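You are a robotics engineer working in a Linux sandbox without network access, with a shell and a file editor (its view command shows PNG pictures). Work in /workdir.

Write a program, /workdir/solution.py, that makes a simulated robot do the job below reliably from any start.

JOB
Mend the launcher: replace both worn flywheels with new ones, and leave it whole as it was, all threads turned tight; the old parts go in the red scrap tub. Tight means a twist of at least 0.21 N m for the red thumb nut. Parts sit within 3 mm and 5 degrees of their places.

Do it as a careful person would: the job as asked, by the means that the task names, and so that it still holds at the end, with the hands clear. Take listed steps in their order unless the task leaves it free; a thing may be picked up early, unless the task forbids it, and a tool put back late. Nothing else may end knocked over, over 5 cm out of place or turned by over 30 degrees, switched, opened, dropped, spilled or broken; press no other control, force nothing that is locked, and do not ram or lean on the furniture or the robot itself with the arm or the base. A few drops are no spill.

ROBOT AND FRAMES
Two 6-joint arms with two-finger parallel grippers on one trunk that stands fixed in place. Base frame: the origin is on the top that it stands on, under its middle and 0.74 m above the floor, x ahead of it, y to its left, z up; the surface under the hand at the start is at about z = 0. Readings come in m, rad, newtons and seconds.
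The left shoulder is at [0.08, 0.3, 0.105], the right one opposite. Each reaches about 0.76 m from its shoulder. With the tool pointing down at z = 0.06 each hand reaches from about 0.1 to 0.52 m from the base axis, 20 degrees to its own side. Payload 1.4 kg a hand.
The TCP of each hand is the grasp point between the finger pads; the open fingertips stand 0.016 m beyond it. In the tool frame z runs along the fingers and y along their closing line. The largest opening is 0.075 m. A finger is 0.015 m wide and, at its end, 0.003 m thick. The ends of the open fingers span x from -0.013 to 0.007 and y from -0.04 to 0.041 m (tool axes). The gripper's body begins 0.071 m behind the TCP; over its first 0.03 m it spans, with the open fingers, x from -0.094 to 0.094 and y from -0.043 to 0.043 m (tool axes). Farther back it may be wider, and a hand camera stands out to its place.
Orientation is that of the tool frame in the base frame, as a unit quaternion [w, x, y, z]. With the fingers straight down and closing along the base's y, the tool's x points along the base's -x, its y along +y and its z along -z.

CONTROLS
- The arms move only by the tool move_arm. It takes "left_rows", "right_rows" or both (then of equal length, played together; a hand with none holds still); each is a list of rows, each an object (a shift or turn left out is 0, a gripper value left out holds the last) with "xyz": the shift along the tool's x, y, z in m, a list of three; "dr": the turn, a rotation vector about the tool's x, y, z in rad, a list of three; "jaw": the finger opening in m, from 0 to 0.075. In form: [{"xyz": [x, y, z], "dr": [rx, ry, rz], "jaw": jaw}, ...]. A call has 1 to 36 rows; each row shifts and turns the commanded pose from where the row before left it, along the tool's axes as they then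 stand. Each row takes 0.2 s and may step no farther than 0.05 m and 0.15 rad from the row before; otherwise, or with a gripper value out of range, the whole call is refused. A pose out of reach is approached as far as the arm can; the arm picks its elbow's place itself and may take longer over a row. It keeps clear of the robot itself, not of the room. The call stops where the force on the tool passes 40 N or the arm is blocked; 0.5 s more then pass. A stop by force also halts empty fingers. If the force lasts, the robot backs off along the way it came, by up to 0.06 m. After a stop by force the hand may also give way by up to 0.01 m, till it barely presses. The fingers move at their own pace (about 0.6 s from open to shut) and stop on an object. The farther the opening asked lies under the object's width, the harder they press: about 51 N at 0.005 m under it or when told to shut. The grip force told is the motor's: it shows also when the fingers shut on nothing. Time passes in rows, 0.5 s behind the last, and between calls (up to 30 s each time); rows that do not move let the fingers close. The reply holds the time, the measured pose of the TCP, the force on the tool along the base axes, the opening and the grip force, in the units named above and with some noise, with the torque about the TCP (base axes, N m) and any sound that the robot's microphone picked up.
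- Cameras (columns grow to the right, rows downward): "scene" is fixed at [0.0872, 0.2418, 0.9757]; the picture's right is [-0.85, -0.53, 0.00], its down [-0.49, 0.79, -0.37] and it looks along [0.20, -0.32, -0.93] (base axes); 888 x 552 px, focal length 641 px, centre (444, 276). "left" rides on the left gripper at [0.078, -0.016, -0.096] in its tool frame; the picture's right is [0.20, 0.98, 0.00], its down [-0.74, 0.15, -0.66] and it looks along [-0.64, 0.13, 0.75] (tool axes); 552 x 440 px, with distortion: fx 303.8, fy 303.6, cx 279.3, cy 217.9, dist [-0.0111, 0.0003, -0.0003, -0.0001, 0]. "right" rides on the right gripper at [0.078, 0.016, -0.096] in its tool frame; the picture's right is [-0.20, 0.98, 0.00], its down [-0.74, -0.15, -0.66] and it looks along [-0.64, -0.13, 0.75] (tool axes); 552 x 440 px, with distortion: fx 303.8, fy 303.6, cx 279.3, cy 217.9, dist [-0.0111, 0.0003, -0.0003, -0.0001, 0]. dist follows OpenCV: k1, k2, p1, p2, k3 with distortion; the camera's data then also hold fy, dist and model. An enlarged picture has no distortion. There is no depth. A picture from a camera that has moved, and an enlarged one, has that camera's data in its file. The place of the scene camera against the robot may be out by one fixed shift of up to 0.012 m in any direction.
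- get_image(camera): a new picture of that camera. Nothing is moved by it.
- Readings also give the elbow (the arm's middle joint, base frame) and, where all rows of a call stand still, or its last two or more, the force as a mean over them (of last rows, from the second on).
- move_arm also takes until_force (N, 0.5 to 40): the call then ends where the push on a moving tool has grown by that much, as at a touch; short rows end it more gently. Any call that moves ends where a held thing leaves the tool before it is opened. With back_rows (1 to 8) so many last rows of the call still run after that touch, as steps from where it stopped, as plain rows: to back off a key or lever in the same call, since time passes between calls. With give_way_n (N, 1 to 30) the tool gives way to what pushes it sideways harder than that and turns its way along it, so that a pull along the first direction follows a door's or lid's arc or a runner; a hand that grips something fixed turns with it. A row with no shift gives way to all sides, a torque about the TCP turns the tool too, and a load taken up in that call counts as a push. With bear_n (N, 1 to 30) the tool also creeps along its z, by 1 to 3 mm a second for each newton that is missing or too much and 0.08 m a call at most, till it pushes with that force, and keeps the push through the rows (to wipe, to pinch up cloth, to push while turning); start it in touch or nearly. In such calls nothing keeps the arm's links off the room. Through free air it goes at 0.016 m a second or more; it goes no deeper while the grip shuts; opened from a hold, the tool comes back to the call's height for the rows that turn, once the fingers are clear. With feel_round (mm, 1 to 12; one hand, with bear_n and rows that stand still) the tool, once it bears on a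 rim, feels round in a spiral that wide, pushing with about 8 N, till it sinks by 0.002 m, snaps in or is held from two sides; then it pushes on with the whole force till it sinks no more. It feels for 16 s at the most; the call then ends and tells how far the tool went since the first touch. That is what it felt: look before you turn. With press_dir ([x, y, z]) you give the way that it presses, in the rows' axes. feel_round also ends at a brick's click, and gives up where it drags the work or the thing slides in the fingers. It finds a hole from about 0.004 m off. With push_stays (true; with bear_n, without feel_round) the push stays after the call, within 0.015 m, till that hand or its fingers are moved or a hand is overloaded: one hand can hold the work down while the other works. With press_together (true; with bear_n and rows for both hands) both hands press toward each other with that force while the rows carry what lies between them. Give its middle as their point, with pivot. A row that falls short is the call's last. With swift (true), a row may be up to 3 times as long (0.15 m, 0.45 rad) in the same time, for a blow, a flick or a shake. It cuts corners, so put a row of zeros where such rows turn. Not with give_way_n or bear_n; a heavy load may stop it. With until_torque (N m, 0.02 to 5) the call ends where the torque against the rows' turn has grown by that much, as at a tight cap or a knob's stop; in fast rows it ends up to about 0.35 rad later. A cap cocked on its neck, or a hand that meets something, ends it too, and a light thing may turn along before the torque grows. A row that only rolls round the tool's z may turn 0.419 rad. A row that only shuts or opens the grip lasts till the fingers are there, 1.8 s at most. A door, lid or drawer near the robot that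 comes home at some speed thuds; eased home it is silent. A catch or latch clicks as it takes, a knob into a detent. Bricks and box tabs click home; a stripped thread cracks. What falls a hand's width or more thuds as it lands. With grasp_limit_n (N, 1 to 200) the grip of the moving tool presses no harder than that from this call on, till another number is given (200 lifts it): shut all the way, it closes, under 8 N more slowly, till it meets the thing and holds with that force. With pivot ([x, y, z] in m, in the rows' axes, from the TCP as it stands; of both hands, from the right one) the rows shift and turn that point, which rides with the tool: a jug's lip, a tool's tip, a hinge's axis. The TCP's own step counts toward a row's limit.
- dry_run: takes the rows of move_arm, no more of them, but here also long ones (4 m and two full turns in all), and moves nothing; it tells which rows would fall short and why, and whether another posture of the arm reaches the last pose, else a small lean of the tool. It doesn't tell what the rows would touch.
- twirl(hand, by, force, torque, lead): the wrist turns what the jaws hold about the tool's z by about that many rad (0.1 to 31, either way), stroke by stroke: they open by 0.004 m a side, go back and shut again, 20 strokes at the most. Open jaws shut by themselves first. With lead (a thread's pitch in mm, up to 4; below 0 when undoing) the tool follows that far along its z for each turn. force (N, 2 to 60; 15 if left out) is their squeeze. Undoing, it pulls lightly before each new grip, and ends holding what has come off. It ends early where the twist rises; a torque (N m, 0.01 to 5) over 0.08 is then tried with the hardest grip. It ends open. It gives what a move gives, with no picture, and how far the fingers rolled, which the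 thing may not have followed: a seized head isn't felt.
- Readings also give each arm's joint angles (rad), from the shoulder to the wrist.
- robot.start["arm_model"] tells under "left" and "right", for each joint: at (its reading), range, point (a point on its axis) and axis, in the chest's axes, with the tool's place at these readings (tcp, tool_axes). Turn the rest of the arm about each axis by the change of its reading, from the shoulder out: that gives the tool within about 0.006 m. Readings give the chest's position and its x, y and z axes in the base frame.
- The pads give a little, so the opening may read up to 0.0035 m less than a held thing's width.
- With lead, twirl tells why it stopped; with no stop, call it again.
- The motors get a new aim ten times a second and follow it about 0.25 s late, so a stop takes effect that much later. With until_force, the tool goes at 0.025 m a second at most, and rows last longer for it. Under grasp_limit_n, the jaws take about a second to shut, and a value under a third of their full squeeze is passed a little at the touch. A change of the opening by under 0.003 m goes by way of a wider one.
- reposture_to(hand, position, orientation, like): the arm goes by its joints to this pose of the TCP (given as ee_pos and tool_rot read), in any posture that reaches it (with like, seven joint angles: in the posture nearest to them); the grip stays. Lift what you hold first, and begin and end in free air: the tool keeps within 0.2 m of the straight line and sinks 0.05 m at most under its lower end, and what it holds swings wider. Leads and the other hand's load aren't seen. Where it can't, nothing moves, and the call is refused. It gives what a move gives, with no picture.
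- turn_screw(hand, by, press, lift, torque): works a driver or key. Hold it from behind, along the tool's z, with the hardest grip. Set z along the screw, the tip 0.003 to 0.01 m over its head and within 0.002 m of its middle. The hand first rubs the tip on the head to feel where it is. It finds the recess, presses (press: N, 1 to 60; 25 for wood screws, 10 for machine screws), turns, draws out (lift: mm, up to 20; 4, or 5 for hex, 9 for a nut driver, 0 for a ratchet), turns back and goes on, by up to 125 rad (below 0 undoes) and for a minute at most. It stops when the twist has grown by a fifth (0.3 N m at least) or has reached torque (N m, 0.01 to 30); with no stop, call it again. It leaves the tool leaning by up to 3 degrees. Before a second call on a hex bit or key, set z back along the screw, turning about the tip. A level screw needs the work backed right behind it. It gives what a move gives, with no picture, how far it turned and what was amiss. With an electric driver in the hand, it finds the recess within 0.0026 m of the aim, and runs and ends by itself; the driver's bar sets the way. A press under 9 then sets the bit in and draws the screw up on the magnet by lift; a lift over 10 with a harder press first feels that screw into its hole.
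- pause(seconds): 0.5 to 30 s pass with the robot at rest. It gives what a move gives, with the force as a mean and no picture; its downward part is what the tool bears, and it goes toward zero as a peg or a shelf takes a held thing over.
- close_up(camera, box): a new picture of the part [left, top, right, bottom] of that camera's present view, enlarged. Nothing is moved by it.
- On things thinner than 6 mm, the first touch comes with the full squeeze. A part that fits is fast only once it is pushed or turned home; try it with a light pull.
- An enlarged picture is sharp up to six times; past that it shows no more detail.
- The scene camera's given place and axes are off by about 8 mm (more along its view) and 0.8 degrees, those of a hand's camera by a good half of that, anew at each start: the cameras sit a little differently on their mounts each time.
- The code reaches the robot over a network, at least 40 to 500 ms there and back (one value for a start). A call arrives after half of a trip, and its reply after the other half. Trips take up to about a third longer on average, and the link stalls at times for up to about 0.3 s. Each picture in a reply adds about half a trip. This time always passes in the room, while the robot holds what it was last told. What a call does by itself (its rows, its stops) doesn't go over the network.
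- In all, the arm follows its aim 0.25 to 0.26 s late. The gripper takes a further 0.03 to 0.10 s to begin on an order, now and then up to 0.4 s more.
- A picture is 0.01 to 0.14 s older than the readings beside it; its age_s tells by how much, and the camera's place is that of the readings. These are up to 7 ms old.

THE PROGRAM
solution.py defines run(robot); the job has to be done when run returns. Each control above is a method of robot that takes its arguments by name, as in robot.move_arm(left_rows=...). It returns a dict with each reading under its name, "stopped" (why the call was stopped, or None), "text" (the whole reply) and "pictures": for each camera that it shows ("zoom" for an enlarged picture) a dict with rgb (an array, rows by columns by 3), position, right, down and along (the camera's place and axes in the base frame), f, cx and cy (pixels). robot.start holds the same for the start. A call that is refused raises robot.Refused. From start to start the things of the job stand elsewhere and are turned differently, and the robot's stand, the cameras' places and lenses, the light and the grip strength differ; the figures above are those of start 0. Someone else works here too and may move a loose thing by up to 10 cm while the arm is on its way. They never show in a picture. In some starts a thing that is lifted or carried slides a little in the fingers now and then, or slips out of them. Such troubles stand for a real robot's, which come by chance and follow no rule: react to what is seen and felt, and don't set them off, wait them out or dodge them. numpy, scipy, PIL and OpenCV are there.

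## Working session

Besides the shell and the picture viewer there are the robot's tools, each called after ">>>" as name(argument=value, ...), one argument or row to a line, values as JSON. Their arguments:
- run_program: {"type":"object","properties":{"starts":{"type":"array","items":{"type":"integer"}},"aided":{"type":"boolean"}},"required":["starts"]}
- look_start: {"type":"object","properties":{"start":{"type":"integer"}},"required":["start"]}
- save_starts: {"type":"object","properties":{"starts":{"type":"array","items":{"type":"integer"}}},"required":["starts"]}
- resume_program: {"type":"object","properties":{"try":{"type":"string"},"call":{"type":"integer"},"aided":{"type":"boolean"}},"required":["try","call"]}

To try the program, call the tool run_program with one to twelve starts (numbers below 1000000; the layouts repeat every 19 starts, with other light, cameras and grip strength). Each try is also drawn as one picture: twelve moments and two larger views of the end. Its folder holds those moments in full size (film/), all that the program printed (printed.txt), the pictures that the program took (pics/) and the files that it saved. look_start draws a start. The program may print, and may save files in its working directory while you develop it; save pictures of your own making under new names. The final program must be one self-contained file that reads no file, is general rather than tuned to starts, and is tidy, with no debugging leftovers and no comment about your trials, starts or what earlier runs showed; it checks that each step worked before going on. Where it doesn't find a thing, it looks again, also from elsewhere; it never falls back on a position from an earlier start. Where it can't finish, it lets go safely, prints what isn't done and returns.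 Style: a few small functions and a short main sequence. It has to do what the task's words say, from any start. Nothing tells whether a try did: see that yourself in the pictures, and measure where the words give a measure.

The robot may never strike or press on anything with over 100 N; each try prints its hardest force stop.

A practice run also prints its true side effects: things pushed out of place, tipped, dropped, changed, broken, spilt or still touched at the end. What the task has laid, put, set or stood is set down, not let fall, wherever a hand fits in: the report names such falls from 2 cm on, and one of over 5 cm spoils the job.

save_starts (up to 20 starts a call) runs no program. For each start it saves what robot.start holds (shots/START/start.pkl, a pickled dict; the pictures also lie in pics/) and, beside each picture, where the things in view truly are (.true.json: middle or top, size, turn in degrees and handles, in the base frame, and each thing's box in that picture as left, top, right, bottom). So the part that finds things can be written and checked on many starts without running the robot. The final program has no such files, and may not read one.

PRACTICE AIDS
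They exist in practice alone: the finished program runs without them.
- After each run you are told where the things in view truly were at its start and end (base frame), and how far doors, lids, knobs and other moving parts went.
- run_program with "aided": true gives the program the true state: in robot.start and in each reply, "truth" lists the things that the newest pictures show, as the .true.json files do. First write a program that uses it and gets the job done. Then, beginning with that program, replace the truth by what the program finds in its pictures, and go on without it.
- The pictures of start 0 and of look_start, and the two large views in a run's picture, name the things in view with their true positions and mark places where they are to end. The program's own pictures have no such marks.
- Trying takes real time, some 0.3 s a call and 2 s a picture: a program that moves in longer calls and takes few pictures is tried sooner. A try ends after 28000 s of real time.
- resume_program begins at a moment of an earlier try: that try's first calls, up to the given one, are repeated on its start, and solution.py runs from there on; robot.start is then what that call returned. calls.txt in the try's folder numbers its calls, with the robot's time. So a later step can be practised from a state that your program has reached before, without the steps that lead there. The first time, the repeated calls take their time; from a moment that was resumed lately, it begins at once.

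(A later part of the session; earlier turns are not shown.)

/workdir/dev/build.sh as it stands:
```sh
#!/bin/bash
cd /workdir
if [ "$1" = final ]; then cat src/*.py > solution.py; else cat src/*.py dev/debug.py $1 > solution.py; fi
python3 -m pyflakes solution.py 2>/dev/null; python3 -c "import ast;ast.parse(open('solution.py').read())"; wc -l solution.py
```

>>> resume_program(
  try="037_start64",
  call=291,
  aided=true,
)

```text
start 64: the program ran to its end; ended at 1733 s after 472 calls; force stops 0; side effects: none; picture: runs/038_start64/film.png
truly, at the start (base frame, m): launcher base middle [0.235, -0.004, 0.062], turned -104.0 degrees; wheel guard middle [0.235, -0.004, 0.104], turned -104.0 degrees; new flywheel middle [0.386, -0.027, 0.01], turned 179.0 degrees; new flywheel middle [0.31, 0.218, 0.01], turned -174.0 degrees; red thumb nut middle [0.262, 0.102, 0.115], turned -104.0 degrees; red thumb nut middle [0.207, -0.111, 0.115], turned -104.0 degrees; worn flywheel middle [0.247, 0.045, 0.069], turned -104.0 degrees; worn flywheel middle [0.222, -0.054, 0.069], turned -104.0 degrees; scrap tub middle [0.332, -0.245, 0.018], turned -90.0 degrees; drum gear middle [0.422, -0.405, 0.018], turned -79.0 degrees; double gear middle [0.337, -0.415, 0.01], turned -73.0 degrees; steel axle middle [0.252, -0.42, 0.035], turned -90.0 degrees; steel axle middle [0.252, -0.45, 0.035], turned -90.0 degrees; double gear middle [0.412, -0.495, 0.01], turned -56.0 degrees; crank pinion middle [0.332, -0.5, 0.028], turned -90.0 degrees; axle block middle [0.252, -0.465, 0.011], turned -90.0 degrees
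truly, at the end (base frame, m): launcher base middle [0.234, -0.004, 0.062], turned -104.0 degrees; wheel guard middle [0.234, -0.005, 0.104], turned -104.0 degrees; new flywheel middle [0.247, 0.045, 0.069], turned -170.0 degrees; new flywheel middle [0.222, -0.054, 0.069], turned 153.0 degrees; red thumb nut middle [0.261, 0.102, 0.115], turned -101.0 degrees; red thumb nut middle [0.208, -0.111, 0.115], turned -56.0 degrees; worn flywheel middle [0.367, -0.245, 0.014], turned -150.0 degrees; worn flywheel middle [0.297, -0.245, 0.014], turned 172.0 degrees; steel axle middle [0.252, -0.45, 0.035], turned -90.0 degrees; steel axle middle [0.252, -0.48, 0.035], turned -90.0 degrees; steel axle middle [0.252, -0.42, 0.035], turned -90.0 degrees; steel axle middle [0.252, -0.51, 0.035], turned -90.0 degrees; axle block middle [0.252, -0.465, 0.011], turned -90.0 degrees; crank pinion middle [0.332, -0.5, 0.028], turned -90.0 degrees; double gear middle [0.337, -0.415, 0.01], turned -73.0 degrees; double gear middle [0.412, -0.495, 0.01], turned -56.0 degrees
```

```bash
cd /workdir; grep -n '!!\|MOVE\|snap\|mount done\|END' runs/038_start64/notes.txt | cut -c1-250
```

```text
25:[41 709] !! FIND new flywheel True posture 0 {0: None, 1: None} [396. 155.  -4.] -15 0 None
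50:[81 804] !! FIND new flywheel True posture 0 {0: None, 1: None} [272. 279.  -3.] 180 0 None
51:[81 804] MOVE 0 set_aside thumb nut  real 789
116:[135 984] MOVE 1 set_aside thumb nut  real 1085
170:[178 1109] MOVE 2 set_aside guard  real 1246
196:[195 1139] MOVE 3 scrap worn flywheel  real 1276
226:[214 1182] MOVE 4 scrap worn flywheel  real 1311
254:[231 1212] MOVE 5 fit_on new flywheel  real 1338
285:[253 1255]       reply None heard: snap
294:[257 1260]   mount done 
295:[257 1260] MOVE 6 fit_on new flywheel  real 1382
350:[295 1327]       reply None heard: snap
359:[299 1331]   mount done 
360:[299 1331] MOVE 7 fit_on guard  real 1473
402:[326 1376]   mount done 
403:[326 1376] MOVE 8 tighten thumb nut  real 1533
435:[346 1417]   mount done 
502:[405 1578] MOVE 9 tighten thumb nut  real 1793
535:[425 1613]   mount done 
590:[472 1732] END real 2064
```

View /workdir/runs/038_start64/film.png

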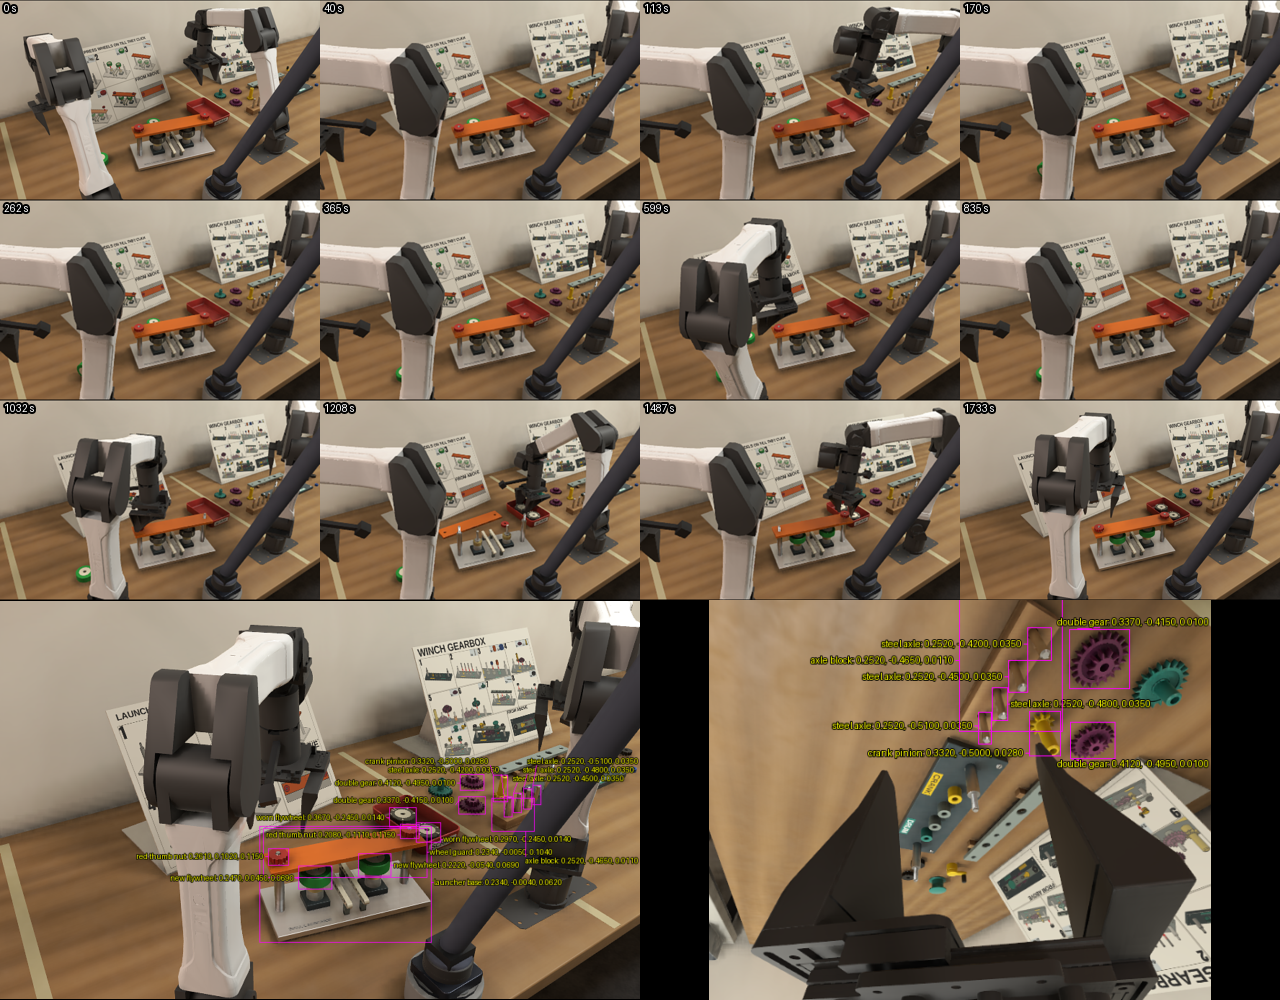

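```bash
cd /workdir; cp -r src /tmp/src_038; dev/build.sh final; (timeout 550 python3 dev/p1.py 0 1 2 3 4 5 6 7 8 9 > /tmp/p1a.txt 2>&1 &) ; timeout 550 python3 dev/p1.py 10 11 12 13 14 15 16 17 18 > /tmp/p1b.txt 2>&1; sleep 20; cat /tmp/p1a.txt /tmp/p1b.txt | cut -c1-260
```

```text
1496 solution.py
0 tL1(1.7,0.2) tR2(1.2,0.2) gL0(0.6,0.3) wR3(0.0,3.0) wR1(0.1,2.9) nL0(0.0,0.5) nR1(0.0,0.6) gL0(0.0,0.8) tL1(0.0,1.9) tR2(0.0,1.4) 11
1 tL2(1.6,0.2) tL4(1.7,0.2) gL2(0.5,0.4) wL1(0.1,3.1) wL4(0.0,2.6) nL0(0.0,0.8) nL1(0.0,0.8) gL2(0.0,0.9) tL2(0.0,1.8) tL4(0.0,1.9) 11
2 tL3(1.4,0.2) tR1(1.2,0.3) gL2(0.9,0.6) wR2(0.0,2.8) wR0(0.2,2.7) nL0(0.0,0.6) nL0(0.0,0.9) gL2(0.0,1.5) tL3(0.0,1.6) tR1(0.1,1.4) 11
3 tR2(1.2,0.2) tR2(1.5,0.3) gR0(0.7,0.4) wR0(0.0,2.1) wR1(0.0,1.9) nR0(0.0,0.5) nR0(0.0,0.7) gR0(0.0,1.1) tR2(0.0,1.5) tR2(0.0,1.8) 18
4 tL1(1.7,0.2) tR2(1.2,0.3) gL1(0.1,0.4) wR3(0.0,2.2) wR0(0.4,2.7) nL0(0.0,0.3) nL0(0.0,0.3) gL1(0.0,0.6) tL1(0.0,1.9) tR2(0.0,1.5) 10
5 tL1(1.7,0.2) tR2(1.2,0.2) gL1(0.1,0.5) wL1(0.0,3.0) wR1(0.1,2.0) nL0(0.0,0.4) nL0(0.0,0.4) gL1(0.0,0.7) tL1(0.0,1.9) tR2(0.0,1.5) 10
6 tL1(1.2,0.2) tR2(1.2,0.2) gL1(0.5,0.3) wL1(0.0,3.0) wR1(0.1,1.9) nL0(0.0,0.4) nL0(0.0,0.5) gL1(0.0,0.8) tL1(0.0,1.5) tR2(0.0,1.5) 9
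7 tL1(1.2,0.2) tR1(1.2,0.2) gL2(0.1,0.6) wR0(0.4,2.8) wR0(0.1,2.7) nL0(0.0,0.4) nR0(0.0,0.4) gL2(0.0,0.6) tL1(0.0,1.5) tR1(0.0,1.5) 10
8 tL1(1.7,0.2) tR2(1.2,0.2) gL1(0.1,0.6) wL1(0.1,3.0) wR1(0.0,1.9) nL0(0.0,0.5) nL0(0.0,0.6) gL1(0.0,0.7) tL1(0.0,1.9) tR2(0.0,1.5) 10
9 tL2(1.4,0.2) tR3(1.4,0.2) gL1(0.1,0.3) wL1(0.2,3.0) wR1(0.8,1.9) nL0(0.0,0.6) nL1(0.0,0.5) gL1(0.0,0.4) tL2(0.0,1.7) tR3(0.0,1.6) 10
10 tL1(1.2,0.2) tR1(1.4,0.3) gL2(0.1,0.4) wR0(0.6,2.8) wR0(0.0,2.7) nL0(0.0,0.4) nR0(0.0,0.5) gL2(0.0,0.5) tL1(0.0,1.5) tR1(0.0,1.6) 12
11 tL1(1.4,0.2) tR4(1.7,0.2) gL2(0.3,0.3) wL1(0.1,3.0) wR3(0.0,2.5) nL0(0.0,0.6) nL1(0.1,0.9) gL2(0.0,0.6) tL1(0.0,1.7) tR4(0.0,1.9) 11
12 tR1(1.6,0.2) tR2(1.6,0.2) gR0(0.7,0.3) wR0(0.0,2.8) wR0(0.1,2.7) nR0(0.0,0.5) nL4(0.0,0.5) gR0(0.1,0.9) tR1(0.0,1.8) tR2(0.0,1.8) 12
13 tL1(1.2,0.2) tR4(1.5,0.2) gL2(0.0,0.3) wL1(0.1,3.0) wR2(0.4,2.6) nL0(0.0,0.6) nL0(0.0,0.9) gL2(0.0,0.3) tL1(0.0,1.4) tR4(0.0,1.7) 10
14 tL1(1.4,0.2) tR2(1.7,0.2) gL1(0.2,0.4) wR3(0.0,2.9) wR0(0.5,2.8) nL0(0.0,0.4) nL0(0.5,0.5) gL1(0.0,0.6) tL1(0.0,1.6) tR2(0.0,1.9) 10
15 tL1(1.4,0.2) tR2(1.4,0.2) gL1(0.3,0.3) wR2(0.2,2.9) wR0(0.3,2.7) nL0(0.0,0.3) nL0(0.0,0.8) gL1(0.0,0.6) tL1(0.0,1.6) tR2(0.0,1.6) 11
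16 tL1(1.9,0.2) tR2(1.5,0.2) gL1(0.1,0.4) wL1(0.1,3.1) wR1(0.3,1.9) nL0(0.0,0.3) nL0(0.0,0.4) gL1(0.0,0.5) tL1(0.0,2.1) tR2(0.0,1.7) 10
17 tL2(1.5,0.2) tR3(1.7,0.2) gL3(0.3,0.4) wL1(0.1,3.0) wR2(0.4,2.5) nL0(0.1,0.7) nL1(0.0,0.7) gL3(0.0,0.7) tL2(0.0,1.7) tR3(0.0,1.9) 11
18 tL1(1.5,0.2) tR1(1.4,0.2) gL0(0.6,0.3) wR3(0.0,2.8) wR1(0.0,1.9) nL1(0.6,0.5) nL1(1.0,0.5) gL0(0.0,0.9) tL1(0.0,1.7) tR1(0.0,1.6) 11
```

```bash
cd /workdir; ls -d runs/032* runs/033*; G=1 timeout 560 python3 dev/w2.py $(ls -d runs/032* runs/033* | xargs -n1 basename) 2>&1 | cut -c1-250
```

```text
runs/032_start20
runs/032_start22
runs/032_start23
runs/032_start26
runs/032_start28
runs/032_start29
runs/032_start30
runs/032_start31
runs/032_start32
runs/032_start35
runs/032_start36
runs/032_start38
runs/033_start39
runs/033_start40
runs/033_start42
runs/033_start43
runs/033_start44
runs/033_start46
runs/033_start48
runs/033_start50
runs/033_start51
runs/033_start53
runs/033_start55
runs/033_start57
20 guard True 0  [322.  54.   4.] 83 13 None  | ['wheel [317 59 11 ] -97 0 17'] 49
22 guard True 0  [ 383. -304.  100.] -82 0 None  | ['wheel [ 383 -303 104 ] -82 0 0'] 48
22 guard True 0  [ 383. -305.   99.] -82 0 None  | ['wheel [ 382 -302 104 ] -82 0 0'] 47
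26 guard True 0  [234.  -6. 100.] 76 0 None  | ['wheel [235 -5 104 ] -104 0 0'] 43
26 guard True 0  [246. 305.  -6.] 75 0 None  | ['wheel [249 302 4 ] -106 0 0'] 49
26 guard True 0  [234.  -6.  98.] 76 0 None  | ['wheel [235 -4 104 ] -105 0 0'] 45
28 guard True 0  [392. 148.  -1.] -60 0 None  | ['wheel [384 148 4 ] -60 0 0'] 46
35 guard True 0  [395. 198.  -3.] 89 0 None  | ['wheel [390 200 4 ] -91 0 0'] 48
35 guard True 0  [395. 197.  -3.] 90 0 None  | ['wheel [390 199 4 ] -90 0 0'] 47
36 guard True 0  [250. 196.   5.] 48 0 None  | ['wheel [253 199 4 ] -132 0 0'] 48
38 guard True 0  [343.  74.  -2.] 81 0 None  | ['wheel [342 73 4 ] -99 0 0'] 46
```

>>> run_program(
  starts=[110,111,112,113,114,115,116,117,118,119],
  aided=false,
)

```text
start 110: the program ran to its end; ended at 979 s after 451 calls; force stops 0; side effects: none; picture: runs/039_start110/film.png
truly, at the start (base frame, m): launcher base middle [0.268, 0.047, 0.062], turned -75.0 degrees; wheel guard middle [0.268, 0.047, 0.104], turned -75.0 degrees; new flywheel middle [0.276, 0.253, 0.01], turned 128.0 degrees; new flywheel middle [0.431, 0.193, 0.01], turned 95.0 degrees; red thumb nut middle [0.24, 0.153, 0.115], turned -75.0 degrees; red thumb nut middle [0.296, -0.06, 0.115], turned -75.0 degrees; worn flywheel middle [0.255, 0.096, 0.069], turned -75.0 degrees; worn flywheel middle [0.281, -0.003, 0.069], turned -75.0 degrees; red scrap tub top [0.332, -0.245, 0.004], turned -90.0 degrees; scrap tub middle [0.332, -0.245, 0.018], turned -90.0 degrees; drum gear middle [0.422, -0.405, 0.018], turned -79.0 degrees; double gear middle [0.337, -0.415, 0.01], turned -73.0 degrees; steel axle middle [0.252, -0.42, 0.035], turned -90.0 degrees; steel axle middle [0.252, -0.45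, 0.035], turned -90.0 degrees; double gear middle [0.412, -0.495, 0.01], turned -56.0 degrees; launcher leaflet middle [0.578, 0.075, 0.133], turned -91.0 degrees
truly, at the end (base frame, m): launcher base middle [0.274, 0.046, 0.062], turned -73.0 degrees; wheel guard middle [0.274, 0.046, 0.104], turned -73.0 degrees; new flywheel middle [0.259, 0.095, 0.069], turned 61.0 degrees; new flywheel middle [0.289, -0.002, 0.069], turned -103.0 degrees; red thumb nut middle [0.242, 0.152, 0.115], turned -8.0 degrees; worn flywheel middle [0.365, -0.244, 0.014], turned -122.0 degrees; worn flywheel middle [0.291, -0.249, 0.014], turned 137.0 degrees; red scrap tub top [0.332, -0.246, 0.004], turned -90.0 degrees; steel axle middle [0.252, -0.45, 0.035], turned -90.0 degrees; steel axle middle [0.252, -0.48, 0.035], turned -90.0 degrees; steel axle middle [0.252, -0.42, 0.035], turned -90.0 degrees; steel axle middle [0.252, -0.51, 0.035], turned -90.0 degrees; axle block middle [0.252, -0.465, 0.011], turned -90.0 degrees; crank pinion middle [0.332, -0.5, 0.028], turned -90.0 degrees; double gear middle [0.337, -0.415, 0.01], turned -73.0 degrees; double gear middle [0.412, -0.495, 0.01], turned -56.0 degrees
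The launcher is mended.

start 111: the program ran to its end; ended at 1011 s after 481 calls; force stops 0; side effects: none; picture: runs/039_start111/film.png
truly, at the start (base frame, m): launcher base middle [0.247, 0.086, 0.062], turned -72.0 degrees; wheel guard middle [0.247, 0.086, 0.104], turned -72.0 degrees; new flywheel middle [0.412, 0.009, 0.01], turned 46.0 degrees; new flywheel middle [0.249, 0.29, 0.01], turned 53.0 degrees; red thumb nut middle [0.213, 0.191, 0.115], turned -72.0 degrees; red thumb nut middle [0.282, -0.018, 0.115], turned -72.0 degrees; worn flywheel middle [0.231, 0.135, 0.069], turned -72.0 degrees; worn flywheel middle [0.263, 0.038, 0.069], turned -72.0 degrees; red scrap tub top [0.332, -0.145, 0.004], turned -90.0 degrees; drum gear middle [0.422, -0.305, 0.018], turned -79.0 degrees; double gear middle [0.337, -0.315, 0.01], turned -73.0 degrees; double gear middle [0.412, -0.395, 0.01], turned -56.0 degrees; crank pinion middle [0.332, -0.4, 0.028], turned -90.0 degrees; steel axle middle [0.252, -0.32, 0.035], turned -90.0 degrees; steel axle middle [0.252, -0.35, 0.035], turned -90.0 degrees; steel axle middle [0.252, -0.38, 0.035], turned -90.0 degrees
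truly, at the end (base frame, m): launcher base middle [0.246, 0.088, 0.062], turned -71.0 degrees; wheel guard middle [0.246, 0.087, 0.104], turned -71.0 degrees; new flywheel middle [0.263, 0.04, 0.069], turned 40.0 degrees; new flywheel middle [0.229, 0.136, 0.069], turned 16.0 degrees; red thumb nut middle [0.21, 0.191, 0.115], turned -11.0 degrees; red thumb nut middle [0.283, -0.016, 0.115], turned -25.0 degrees; worn flywheel middle [0.366, -0.145, 0.014], turned 173.0 degrees; worn flywheel middle [0.299, -0.146, 0.014], turned -91.0 degrees; steel axle middle [0.252, -0.41, 0.035], turned -90.0 degrees; steel axle middle [0.252, -0.38, 0.035], turned -90.0 degrees; steel axle middle [0.252, -0.35, 0.035], turned -90.0 degrees; axle block middle [0.252, -0.365, 0.011], turned -90.0 degrees; steel axle middle [0.252, -0.32, 0.035], turned -90.0 degrees; crank pinion middle [0.332, -0.4, 0.028], turned -90.0 degrees; double gear middle [0.337, -0.315, 0.01], turned -73.0 degrees; double gear middle [0.412, -0.395, 0.01], turned -56.0 degrees
The launcher is mended.

start 112: the program ran to its end; ended at 1114 s after 463 calls; force stops 0; side effects: none; picture: runs/039_start112/film.png
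truly, at the start (base frame, m): launcher base middle [0.383, 0.064, 0.062], turned -94.0 degrees; wheel guard middle [0.383, 0.064, 0.104], turned -94.0 degrees; new flywheel middle [0.452, 0.342, 0.01], turned -74.0 degrees; new flywheel middle [0.243, 0.06, 0.01], turned -153.0 degrees; red thumb nut middle [0.39, 0.173, 0.115], turned -94.0 degrees; red thumb nut middle [0.376, -0.046, 0.115], turned -94.0 degrees; worn flywheel middle [0.386, 0.115, 0.069], turned -94.0 degrees; worn flywheel middle [0.38, 0.013, 0.069], turned -94.0 degrees; drum gear middle [0.422, -0.305, 0.018], turned -79.0 degrees; double gear middle [0.337, -0.315, 0.01], turned -73.0 degrees; double gear middle [0.412, -0.395, 0.01], turned -56.0 degrees; crank pinion middle [0.332, -0.4, 0.028], turned -90.0 degrees; steel axle middle [0.252, -0.32, 0.035], turned -90.0 degrees; steel axle middle [0.252, -0.35, 0.035], turned -90.0 degrees; steel axle middle [0.252, -0.38, 0.035], turned -90.0 degrees; axle block middle [0.252, -0.365, 0.011], turned -90.0 degrees
truly, at the end (base frame, m): launcher base middle [0.382, 0.064, 0.062], turned -93.0 degrees; wheel guard middle [0.382, 0.064, 0.104], turned -93.0 degrees; new flywheel middle [0.385, 0.115, 0.069], turned 114.0 degrees; new flywheel middle [0.379, 0.013, 0.069], turned -63.0 degrees; red thumb nut middle [0.388, 0.174, 0.115], turned -107.0 degrees; red thumb nut middle [0.376, -0.046, 0.115], turned -37.0 degrees; worn flywheel middle [0.299, -0.146, 0.014], turned 5.0 degrees; worn flywheel middle [0.371, -0.146, 0.014], turned -170.0 degrees; steel axle middle [0.252, -0.41, 0.035], turned -90.0 degrees; steel axle middle [0.252, -0.38, 0.035], turned -90.0 degrees; steel axle middle [0.252, -0.35, 0.035], turned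 -90.0 degrees; axle block middle [0.252, -0.365, 0.011], turned -90.0 degrees; steel axle middle [0.252, -0.32, 0.035], turned -90.0 degrees; crank pinion middle [0.332, -0.4, 0.028], turned -90.0 degrees; double gear middle [0.337, -0.315, 0.01], turned -73.0 degrees; double gear middle [0.412, -0.395, 0.01], turned -56.0 degrees
The launcher is mended.

start 113: the program ran to its end; ended at 1054 s after 471 calls; force stops 0; side effects: none; picture: runs/039_start113/film.png
truly, at the start (base frame, m): launcher base middle [0.263, 0.056, 0.062], turned -124.0 degrees; wheel guard middle [0.263, 0.056, 0.104], turned -124.0 degrees; new flywheel middle [0.045, 0.152, 0.01], turned 111.0 degrees; new flywheel middle [0.18, 0.312, 0.01], turned -82.0 degrees; red thumb nut middle [0.324, 0.148, 0.115], turned -124.0 degrees; red thumb nut middle [0.201, -0.035, 0.115], turned -124.0 degrees; worn flywheel middle [0.291, 0.099, 0.069], turned -124.0 degrees; worn flywheel middle [0.234, 0.014, 0.069], turned -124.0 degrees; red scrap tub top [0.282, -0.195, 0.004], turned -90.0 degrees; drum gear middle [0.372, -0.355, 0.018], turned -79.0 degrees; double gear middle [0.287, -0.365, 0.01], turned -73.0 degrees; scrap tub middle [0.282, -0.195, 0.018], turned -90.0 degrees; double gear middle [0.362, -0.445, 0.01], turned -56.0 degrees; axle block middle [0.202, -0.415, 0.011], turned -90.0 degrees; launcher leaflet middle [0.567, -0.008, 0.133], turned -86.0 degrees; bearing bridge middle [0.352, -0.65, 0.016], turned -90.0 degrees
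truly, at the end (base frame, m): launcher base middle [0.264, 0.056, 0.062], turned -125.0 degrees; wheel guard middle [0.264, 0.056, 0.104], turned -124.0 degrees; new flywheel middle [0.235, 0.014, 0.069], turned -144.0 degrees; new flywheel middle [0.293, 0.099, 0.069], turned 62.0 degrees; red thumb nut middle [0.327, 0.147, 0.115], turned -100.0 degrees; red thumb nut middle [0.202, -0.034, 0.115], turned -133.0 degrees; worn flywheel middle [0.315, -0.195, 0.014], turned 135.0 degrees; worn flywheel middle [0.242, -0.195, 0.014], turned 136.0 degrees; red scrap tub top [0.282, -0.195, 0.004], turned -90.0 degrees; steel axle middle [0.202, -0.46, 0.035], turned -90.0 degrees; steel axle middle [0.202, -0.43, 0.035], turned -90.0 degrees; steel axle middle [0.202, -0.4, 0.035], turned -90.0 degrees; steel axle middle [0.202, -0.37, 0.035], turned -90.0 degrees; axle block middle [0.202, -0.415, 0.011], turned -90.0 degrees; crank pinion middle [0.282, -0.45, 0.028], turned -90.0 degrees; double gear middle [0.287, -0.365, 0.01], turned -73.0 degrees
The launcher is mended.

start 114: the program ran to its end; ended at 1029 s after 440 calls; force stops 0; side effects: none; picture: runs/039_start114/film.png
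truly, at the start (base frame, m): launcher base middle [0.213, 0.09, 0.062], turned -98.0 degrees; wheel guard middle [0.213, 0.09, 0.104], turned -98.0 degrees; new flywheel middle [0.403, -0.105, 0.01], turned -115.0 degrees; new flywheel middle [0.414, 0.004, 0.01], turned -38.0 degrees; red thumb nut middle [0.228, 0.199, 0.115], turned -98.0 degrees; red thumb nut middle [0.198, -0.019, 0.115], turned -98.0 degrees; worn flywheel middle [0.22, 0.14, 0.069], turned -98.0 degrees; worn flywheel middle [0.206, 0.039, 0.069], turned -98.0 degrees; red scrap tub top [0.332, -0.245, 0.004], turned -90.0 degrees; scrap tub middle [0.332, -0.245, 0.018], turned -90.0 degrees; drum gear middle [0.422, -0.405, 0.018], turned -79.0 degrees; double gear middle [0.337, -0.415, 0.01], turned -73.0 degrees; steel axle middle [0.252, -0.42, 0.035], turned -90.0 degrees; steel axle middle [0.252, -0.45, 0.035], turned -90.0 degrees; double gear middle [0.412, -0.495, 0.01], turned -56.0 degrees; crank pinion middle [0.332, -0.5, 0.028], turned -90.0 degrees
truly, at the end (base frame, m): launcher base middle [0.213, 0.09, 0.062], turned -98.0 degrees; wheel guard middle [0.213, 0.089, 0.104], turned -98.0 degrees; new flywheel middle [0.206, 0.039, 0.069], turned 89.0 degrees; new flywheel middle [0.22, 0.141, 0.069], turned 43.0 degrees; red thumb nut middle [0.228, 0.199, 0.115], turned -13.0 degrees; red thumb nut middle [0.198, -0.019, 0.115], turned -70.0 degrees; worn flywheel middle [0.364, -0.244, 0.014], turned 163.0 degrees; worn flywheel middle [0.293, -0.244, 0.014], turned 132.0 degrees; red scrap tub top [0.332, -0.245, 0.004], turned -90.0 degrees; steel axle middle [0.252, -0.45, 0.035], turned -90.0 degrees; steel axle middle [0.252, -0.48, 0.035], turned -90.0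 degrees; steel axle middle [0.252, -0.42, 0.035], turned -90.0 degrees; steel axle middle [0.252, -0.51, 0.035], turned -90.0 degrees; axle block middle [0.252, -0.465, 0.011], turned -90.0 degrees; crank pinion middle [0.332, -0.5, 0.028], turned -90.0 degrees; double gear middle [0.337, -0.415, 0.01], turned -73.0 degrees
The launcher is mended.

start 115: the program ran to its end; ended at 1119 s after 475 calls; force stops 0; side effects: none; picture: runs/039_start115/film.png
truly, at the start (base frame, m): launcher base middle [0.406, 0.108, 0.062], turned -98.0 degrees; wheel guard middle [0.406, 0.108, 0.104], turned -98.0 degrees; new flywheel middle [0.276, 0.355, 0.01], turned 54.0 degrees; new flywheel middle [0.379, 0.312, 0.01], turned 33.0 degrees; red thumb nut middle [0.422, 0.217, 0.115], turned -98.0 degrees; red thumb nut middle [0.39, -0.001, 0.115], turned -98.0 degrees; worn flywheel middle [0.413, 0.158, 0.069], turned -98.0 degrees; worn flywheel middle [0.398, 0.058, 0.069], turned -98.0 degrees; red scrap tub top [0.332, -0.145, 0.004], turned -90.0 degrees; drum gear middle [0.422, -0.305, 0.018], turned -79.0 degrees; double gear middle [0.337, -0.315, 0.01], turned -73.0 degrees; double gear middle [0.412, -0.395, 0.01], turned -56.0 degrees; crank pinion middle [0.332, -0.4, 0.028], turned -90.0 degrees; steel axle middle [0.252, -0.32, 0.035], turned -90.0 degrees; axle block middle [0.252, -0.365, 0.011], turned -90.0 degrees; scrap tub middle [0.332, -0.145, 0.018], turned -90.0 degrees
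truly, at the end (base frame, m): launcher base middle [0.404, 0.108, 0.062], turned -98.0 degrees; wheel guard middle [0.404, 0.107, 0.104], turned -98.0 degrees; new flywheel middle [0.412, 0.158, 0.069], turned 18.0 degrees; new flywheel middle [0.397, 0.057, 0.069], turned 122.0 degrees; red thumb nut middle [0.42, 0.217, 0.115], turned -7.0 degrees; red thumb nut middle [0.388, -0.001, 0.115], turned -44.0 degrees; worn flywheel middle [0.372, -0.145, 0.014], turned -177.0 degrees; worn flywheel middle [0.302, -0.148, 0.014], turned -55.0 degrees; red scrap tub top [0.333, -0.146, 0.004], turned -90.0 degrees; steel axle middle [0.252, -0.41, 0.035], turned -90.0 degrees; steel axle middle [0.252, -0.38, 0.035], turned -90.0 degrees; steel axle middle [0.252, -0.35, 0.035], turned -90.0 degrees; axle block middle [0.252, -0.365, 0.011], turned -90.0 degrees; steel axle middle [0.252, -0.32, 0.035], turned -90.0 degrees; crank pinion middle [0.332, -0.4, 0.028], turned -90.0 degrees; double gear middle [0.337, -0.315, 0.01], turned -73.0 degrees
The launcher is mended.

start 116: the program ran to its end; ended at 1141 s after 470 calls; force stops 0; side effects: none; picture: runs/039_start116/film.png
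truly, at the start (base frame, m): launcher base middle [0.288, -0.002, 0.062], turned -133.0 degrees; wheel guard middle [0.288, -0.002, 0.104], turned -133.0 degrees; new flywheel middle [0.223, 0.22, 0.01], turned 49.0 degrees; new flywheel middle [0.341, 0.22, 0.01], turned -100.0 degrees; red thumb nut middle [0.364, 0.078, 0.115], turned -133.0 degrees; red thumb nut middle [0.213, -0.082, 0.115], turned -133.0 degrees; worn flywheel middle [0.324, 0.035, 0.069], turned -133.0 degrees; worn flywheel middle [0.253, -0.039, 0.069], turned -133.0 degrees; red scrap tub top [0.332, -0.245, 0.004], turned -90.0 degrees; scrap tub middle [0.332, -0.245, 0.018], turned -90.0 degrees; drum gear middle [0.422, -0.405, 0.018], turned -79.0 degrees; double gear middle [0.337, -0.415, 0.01], turned -73.0 degrees; double gear middle [0.412, -0.495, 0.01], turned -56.0 degrees; axle block middle [0.252, -0.465, 0.011], turned -90.0 degrees; launcher leaflet middle [0.61, -0.141, 0.133], turned -92.0 degrees; steel axle middle [0.252, -0.51, 0.035], turned -90.0 degrees
truly, at the end (base frame, m): launcher base middle [0.289, -0.001, 0.062], turned -134.0 degrees; wheel guard middle [0.289, -0.002, 0.104], turned -134.0 degrees; new flywheel middle [0.324, 0.035, 0.069], turned 41.0 degrees; new flywheel middle [0.254, -0.038, 0.069], turned 65.0 degrees; red thumb nut middle [0.365, 0.078, 0.115], turned -22.0 degrees; red thumb nut middle [0.213, -0.081, 0.115], turned -99.0 degrees; worn flywheel middle [0.364, -0.244, 0.014], turned 93.0 degrees; worn flywheel middle [0.292, -0.246, 0.014], turned -146.0 degrees; red scrap tub top [0.332, -0.245, 0.004], turned -90.0 degrees; steel axle middle [0.252, -0.45, 0.035], turned -90.0 degrees; steel axle middle [0.252, -0.48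, 0.035], turned -90.0 degrees; steel axle middle [0.252, -0.42, 0.035], turned -90.0 degrees; steel axle middle [0.252, -0.51, 0.035], turned -90.0 degrees; axle block middle [0.252, -0.465, 0.011], turned -90.0 degrees; crank pinion middle [0.332, -0.5, 0.028], turned -90.0 degrees; double gear middle [0.337, -0.415, 0.01], turned -73.0 degrees
The launcher is mended.

start 117: the program ran to its end; ended at 980 s after 470 calls; force stops 0; side effects: none; picture: runs/039_start117/film.png
truly, at the start (base frame, m): launcher base middle [0.382, -0.302, 0.062], turned -82.0 degrees; wheel guard middle [0.382, -0.302, 0.104], turned -82.0 degrees; new flywheel middle [0.196, -0.118, 0.01], turned -171.0 degrees; new flywheel middle [0.424, -0.047, 0.01], turned 70.0 degrees; red thumb nut middle [0.366, -0.193, 0.115], turned -82.0 degrees; red thumb nut middle [0.398, -0.411, 0.115], turned -82.0 degrees; worn flywheel middle [0.375, -0.252, 0.069], turned -82.0 degrees; worn flywheel middle [0.39, -0.353, 0.069], turned -82.0 degrees; launcher leaflet middle [0.601, -0.247, 0.133], turned -93.0 degrees; scrap tub middle [0.332, -0.545, 0.018], turned -90.0 degrees; drum gear middle [0.422, -0.705, 0.018], turned -79.0 degrees
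truly, at the end (base frame, m): launcher base middle [0.383, -0.302, 0.062], turned -81.0 degrees; wheel guard middle [0.384, -0.303, 0.104], turned -81.0 degrees; new flywheel middle [0.391, -0.353, 0.069], turned -15.0 degrees; new flywheel middle [0.376, -0.252, 0.069], turned 38.0 degrees; red thumb nut middle [0.367, -0.194, 0.115], turned -29.0 degrees; red thumb nut middle [0.4, -0.411, 0.115], turned -4.0 degrees; worn flywheel middle [0.369, -0.545, 0.014], turned 15.0 degrees; worn flywheel middle [0.297, -0.544, 0.014], turned -55.0 degrees; red scrap tub top [0.332, -0.545, 0.004], turned -90.0 degrees; scrap tub middle [0.332, -0.545, 0.018], turned -90.0 degrees; steel axle middle [0.252, -0.72, 0.035], turned -90.0 degrees; steel axle middle [0.252, -0.75, 0.035], turned -90.0 degrees; double gear middle [0.337, -0.715, 0.01], turned -73.0 degrees; axle block middle [0.252, -0.765, 0.011], turned -90.0 degrees; drum gear middle [0.422, -0.705, 0.018], turned -79.0 degrees; steel axle middle [0.252, -0.81, 0.035], turned -90.0 degrees
The launcher is mended.

start 118: the program ran to its end; ended at 1121 s after 466 calls; force stops 0; side effects: none; picture: runs/039_start118/film.png
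truly, at the start (base frame, m): launcher base middle [0.226, 0.075, 0.062], turned -87.0 degrees; wheel guard middle [0.226, 0.075, 0.104], turned -87.0 degrees; new flywheel middle [0.364, -0.034, 0.01], turned 74.0 degrees; new flywheel middle [0.361, 0.072, 0.01], turned -40.0 degrees; red thumb nut middle [0.221, 0.185, 0.115], turned -87.0 degrees; red thumb nut middle [0.231, -0.035, 0.115], turned -87.0 degrees; worn flywheel middle [0.224, 0.126, 0.069], turned -87.0 degrees; worn flywheel middle [0.228, 0.024, 0.069], turned -87.0 degrees; red scrap tub top [0.282, -0.195, 0.004], turned -90.0 degrees; drum gear middle [0.372, -0.355, 0.018], turned -79.0 degrees; double gear middle [0.287, -0.365, 0.01], turned -73.0 degrees; scrap tub middle [0.282, -0.195, 0.018], turned -90.0 degrees; double gear middle [0.362, -0.445, 0.01], turned -56.0 degrees; crank pinion middle [0.282, -0.45, 0.028], turned -90.0 degrees; steel axle middle [0.202, -0.37, 0.035], turned -90.0 degrees; steel axle middle [0.202, -0.4, 0.035], turned -90.0 degrees
truly, at the end (base frame, m): launcher base middle [0.226, 0.075, 0.062], turned -87.0 degrees; wheel guard middle [0.227, 0.075, 0.104], turned -87.0 degrees; new flywheel middle [0.229, 0.024, 0.069], turned 147.0 degrees; new flywheel middle [0.224, 0.126, 0.069], turned -37.0 degrees; red thumb nut middle [0.221, 0.185, 0.115], turned -12.0 degrees; red thumb nut middle [0.232, -0.035, 0.115], turned -67.0 degrees; worn flywheel middle [0.315, -0.195, 0.014], turned 146.0 degrees; worn flywheel middle [0.249, -0.195, 0.014], turned 159.0 degrees; red scrap tub top [0.282, -0.195, 0.004], turned -90.0 degrees; steel axle middle [0.202, -0.46, 0.035], turned -90.0 degrees; steel axle middle [0.202, -0.43, 0.035], turned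 -90.0 degrees; steel axle middle [0.202, -0.4, 0.035], turned -90.0 degrees; steel axle middle [0.202, -0.37, 0.035], turned -90.0 degrees; axle block middle [0.202, -0.415, 0.011], turned -90.0 degrees; crank pinion middle [0.282, -0.45, 0.028], turned -90.0 degrees; double gear middle [0.287, -0.365, 0.01], turned -73.0 degrees
The launcher is mended.

start 119: the program ran to its end; ended at 927 s after 443 calls; force stops 0; side effects: none; picture: runs/039_start119/film.png
truly, at the start (base frame, m): launcher base middle [0.227, 0.077, 0.062], turned -89.0 degrees; wheel guard middle [0.227, 0.077, 0.104], turned -89.0 degrees; new flywheel middle [0.395, -0.013, 0.01], turned -178.0 degrees; new flywheel middle [0.368, 0.216, 0.01], turned -145.0 degrees; red thumb nut middle [0.224, 0.187, 0.115], turned -89.0 degrees; red thumb nut middle [0.229, -0.033, 0.115], turned -89.0 degrees; worn flywheel middle [0.225, 0.128, 0.069], turned -89.0 degrees; worn flywheel middle [0.228, 0.026, 0.069], turned -89.0 degrees; red scrap tub top [0.332, -0.145, 0.004], turned -90.0 degrees; drum gear middle [0.422, -0.305, 0.018], turned -79.0 degrees; double gear middle [0.337, -0.315, 0.01], turned -73.0 degrees; double gear middle [0.412, -0.395, 0.01], turned -56.0 degrees; crank pinion middle [0.332, -0.4, 0.028], turned -90.0 degrees; steel axle middle [0.252, -0.32, 0.035], turned -90.0 degrees; steel axle middle [0.252, -0.35, 0.035], turned -90.0 degrees; steel axle middle [0.252, -0.38, 0.035], turned -90.0 degrees
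truly, at the end (base frame, m): launcher base middle [0.228, 0.076, 0.062], turned -88.0 degrees; wheel guard middle [0.228, 0.076, 0.104], turned -89.0 degrees; new flywheel middle [0.229, 0.025, 0.069], turned -150.0 degrees; new flywheel middle [0.227, 0.127, 0.069], turned -119.0 degrees; red thumb nut middle [0.225, 0.186, 0.115], turned -17.0 degrees; red thumb nut middle [0.231, -0.034, 0.115], turned 114.0 degrees; worn flywheel middle [0.366, -0.146, 0.014], turned 47.0 degrees; worn flywheel middle [0.293, -0.144, 0.014], turned 134.0 degrees; red scrap tub top [0.332, -0.145, 0.004], turned -90.0 degrees; steel axle middle [0.252, -0.41, 0.035], turned -90.0 degrees; steel axle middle [0.252, -0.38, 0.035], turned -90.0 degrees; steel axle middle [0.252, -0.35, 0.035], turned -90.0 degrees; axle block middle [0.252, -0.365, 0.011], turned -90.0 degrees; steel axle middle [0.252, -0.32, 0.035], turned -90.0 degrees; crank pinion middle [0.332, -0.4, 0.028], turned -90.0 degrees; double gear middle [0.337, -0.315, 0.01], turned -73.0 degrees
The launcher is mended.
```

```bash
cd /workdir; ls runs/039_start110 runs/039_start110/film; cat runs/039_start11*/printed.txt | sort | uniq -c; tail -3 runs/039_start110/calls.txt runs/039_start119/calls.txt; cat dev/mont.py
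```

```text
runs/039_start110:
calls.txt
film
film.png
pics
printed.txt
solution.py

runs/039_start110/film:
00_0s.png
01_25s.png
02_91s.png
03_131s.png
04_186s.png
05_235s.png
06_331s.png
07_409s.png
08_567s.png
09_704s.png
10_920s.png
11_979s.png
     10 The launcher is mended.
import sys
from PIL import Image, ImageDraw
out=sys.argv[1]; cols=int(sys.argv[2]); fs=sys.argv[3:]
ims=[Image.open(f).convert('RGB') for f in fs]
w=max(i.width for i in ims);h=max(i.height for i in ims)
rows=(len(ims)+cols-1)//cols
m=Image.new('RGB',(w*cols,h*rows))
for k,i in enumerate(ims):
    ImageDraw.Draw(i).text((3,3),'/'.join(fs[k].split('/')[-3:]),fill=(0,255,255))
    m.paste(i,((k%cols)*w,(k//cols)*h))
if m.width>2000: m=m.resize((2000,int(m.height*2000/m.width)),Image.LANCZOS)
m.save(out)tail: option used in invalid context -- 3
```

View /workdir/runs/039_start110/film.png

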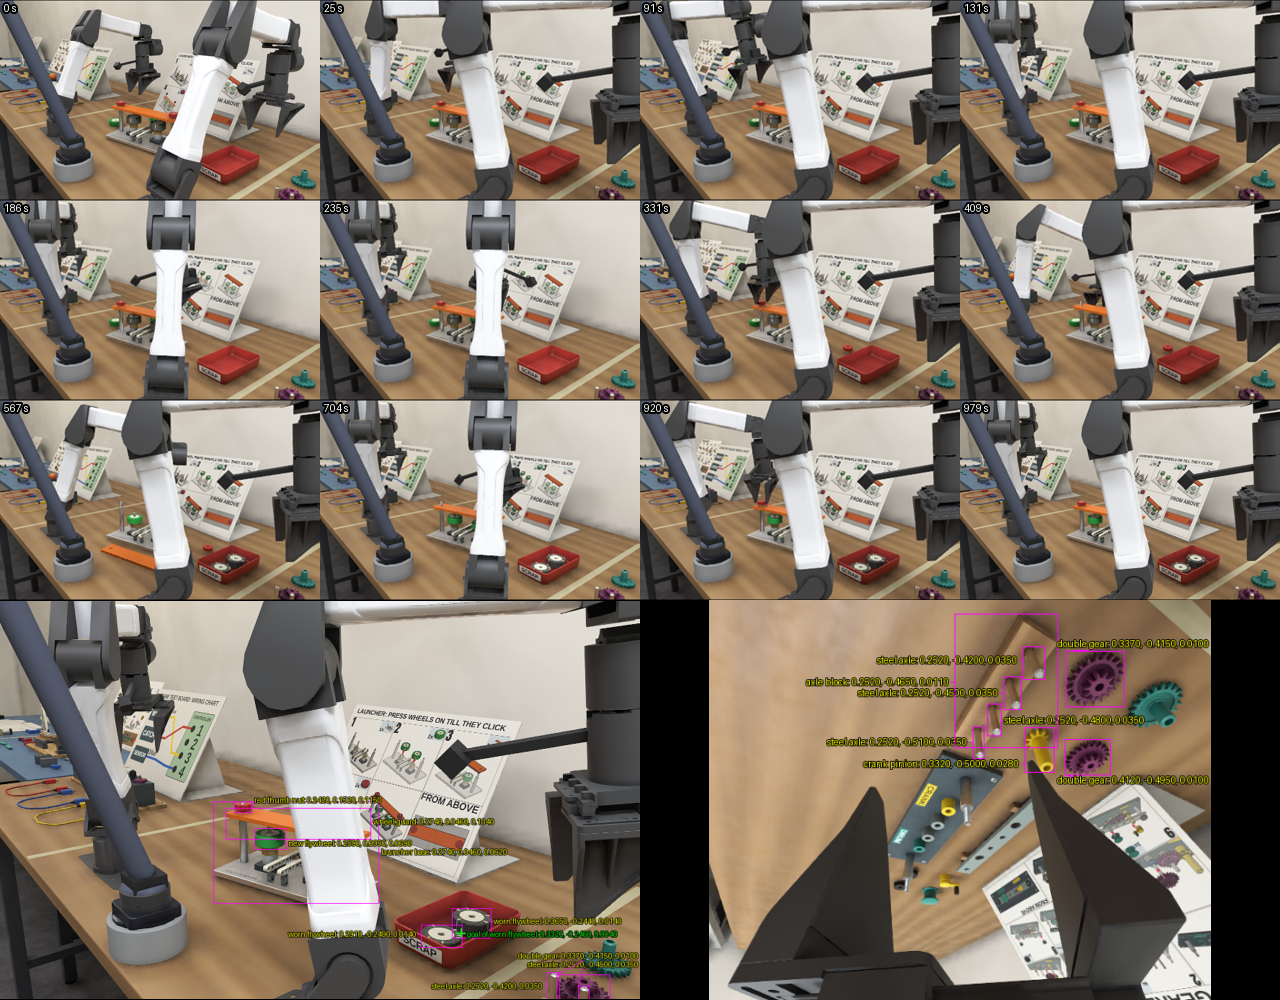

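```bash
cd /workdir; F=""; for s in 110 111 112 113 114 115 116 117 118 119; do F="$F $(ls runs/039_start$s/pics/*.png | sort -V | tail -1)"; done; echo $F; python3 dev/mont.py /tmp/a.png 4 $F; for s in 110 119; do tail -n 2 runs/039_start$s/calls.txt; done
```

```text
runs/039_start110/pics/500_left.png runs/039_start111/pics/531_left.png runs/039_start112/pics/514_left.png runs/039_start113/pics/520_left.png runs/039_start114/pics/487_left.png runs/039_start115/pics/525_left.png runs/039_start116/pics/521_left.png runs/039_start117/pics/520_right.png runs/039_start118/pics/517_left.png runs/039_start119/pics/491_left.png
450 974.2 s get_image
451 978.5 s move_arm
442 922.5 s get_image
443 926.6 s move_arm
```

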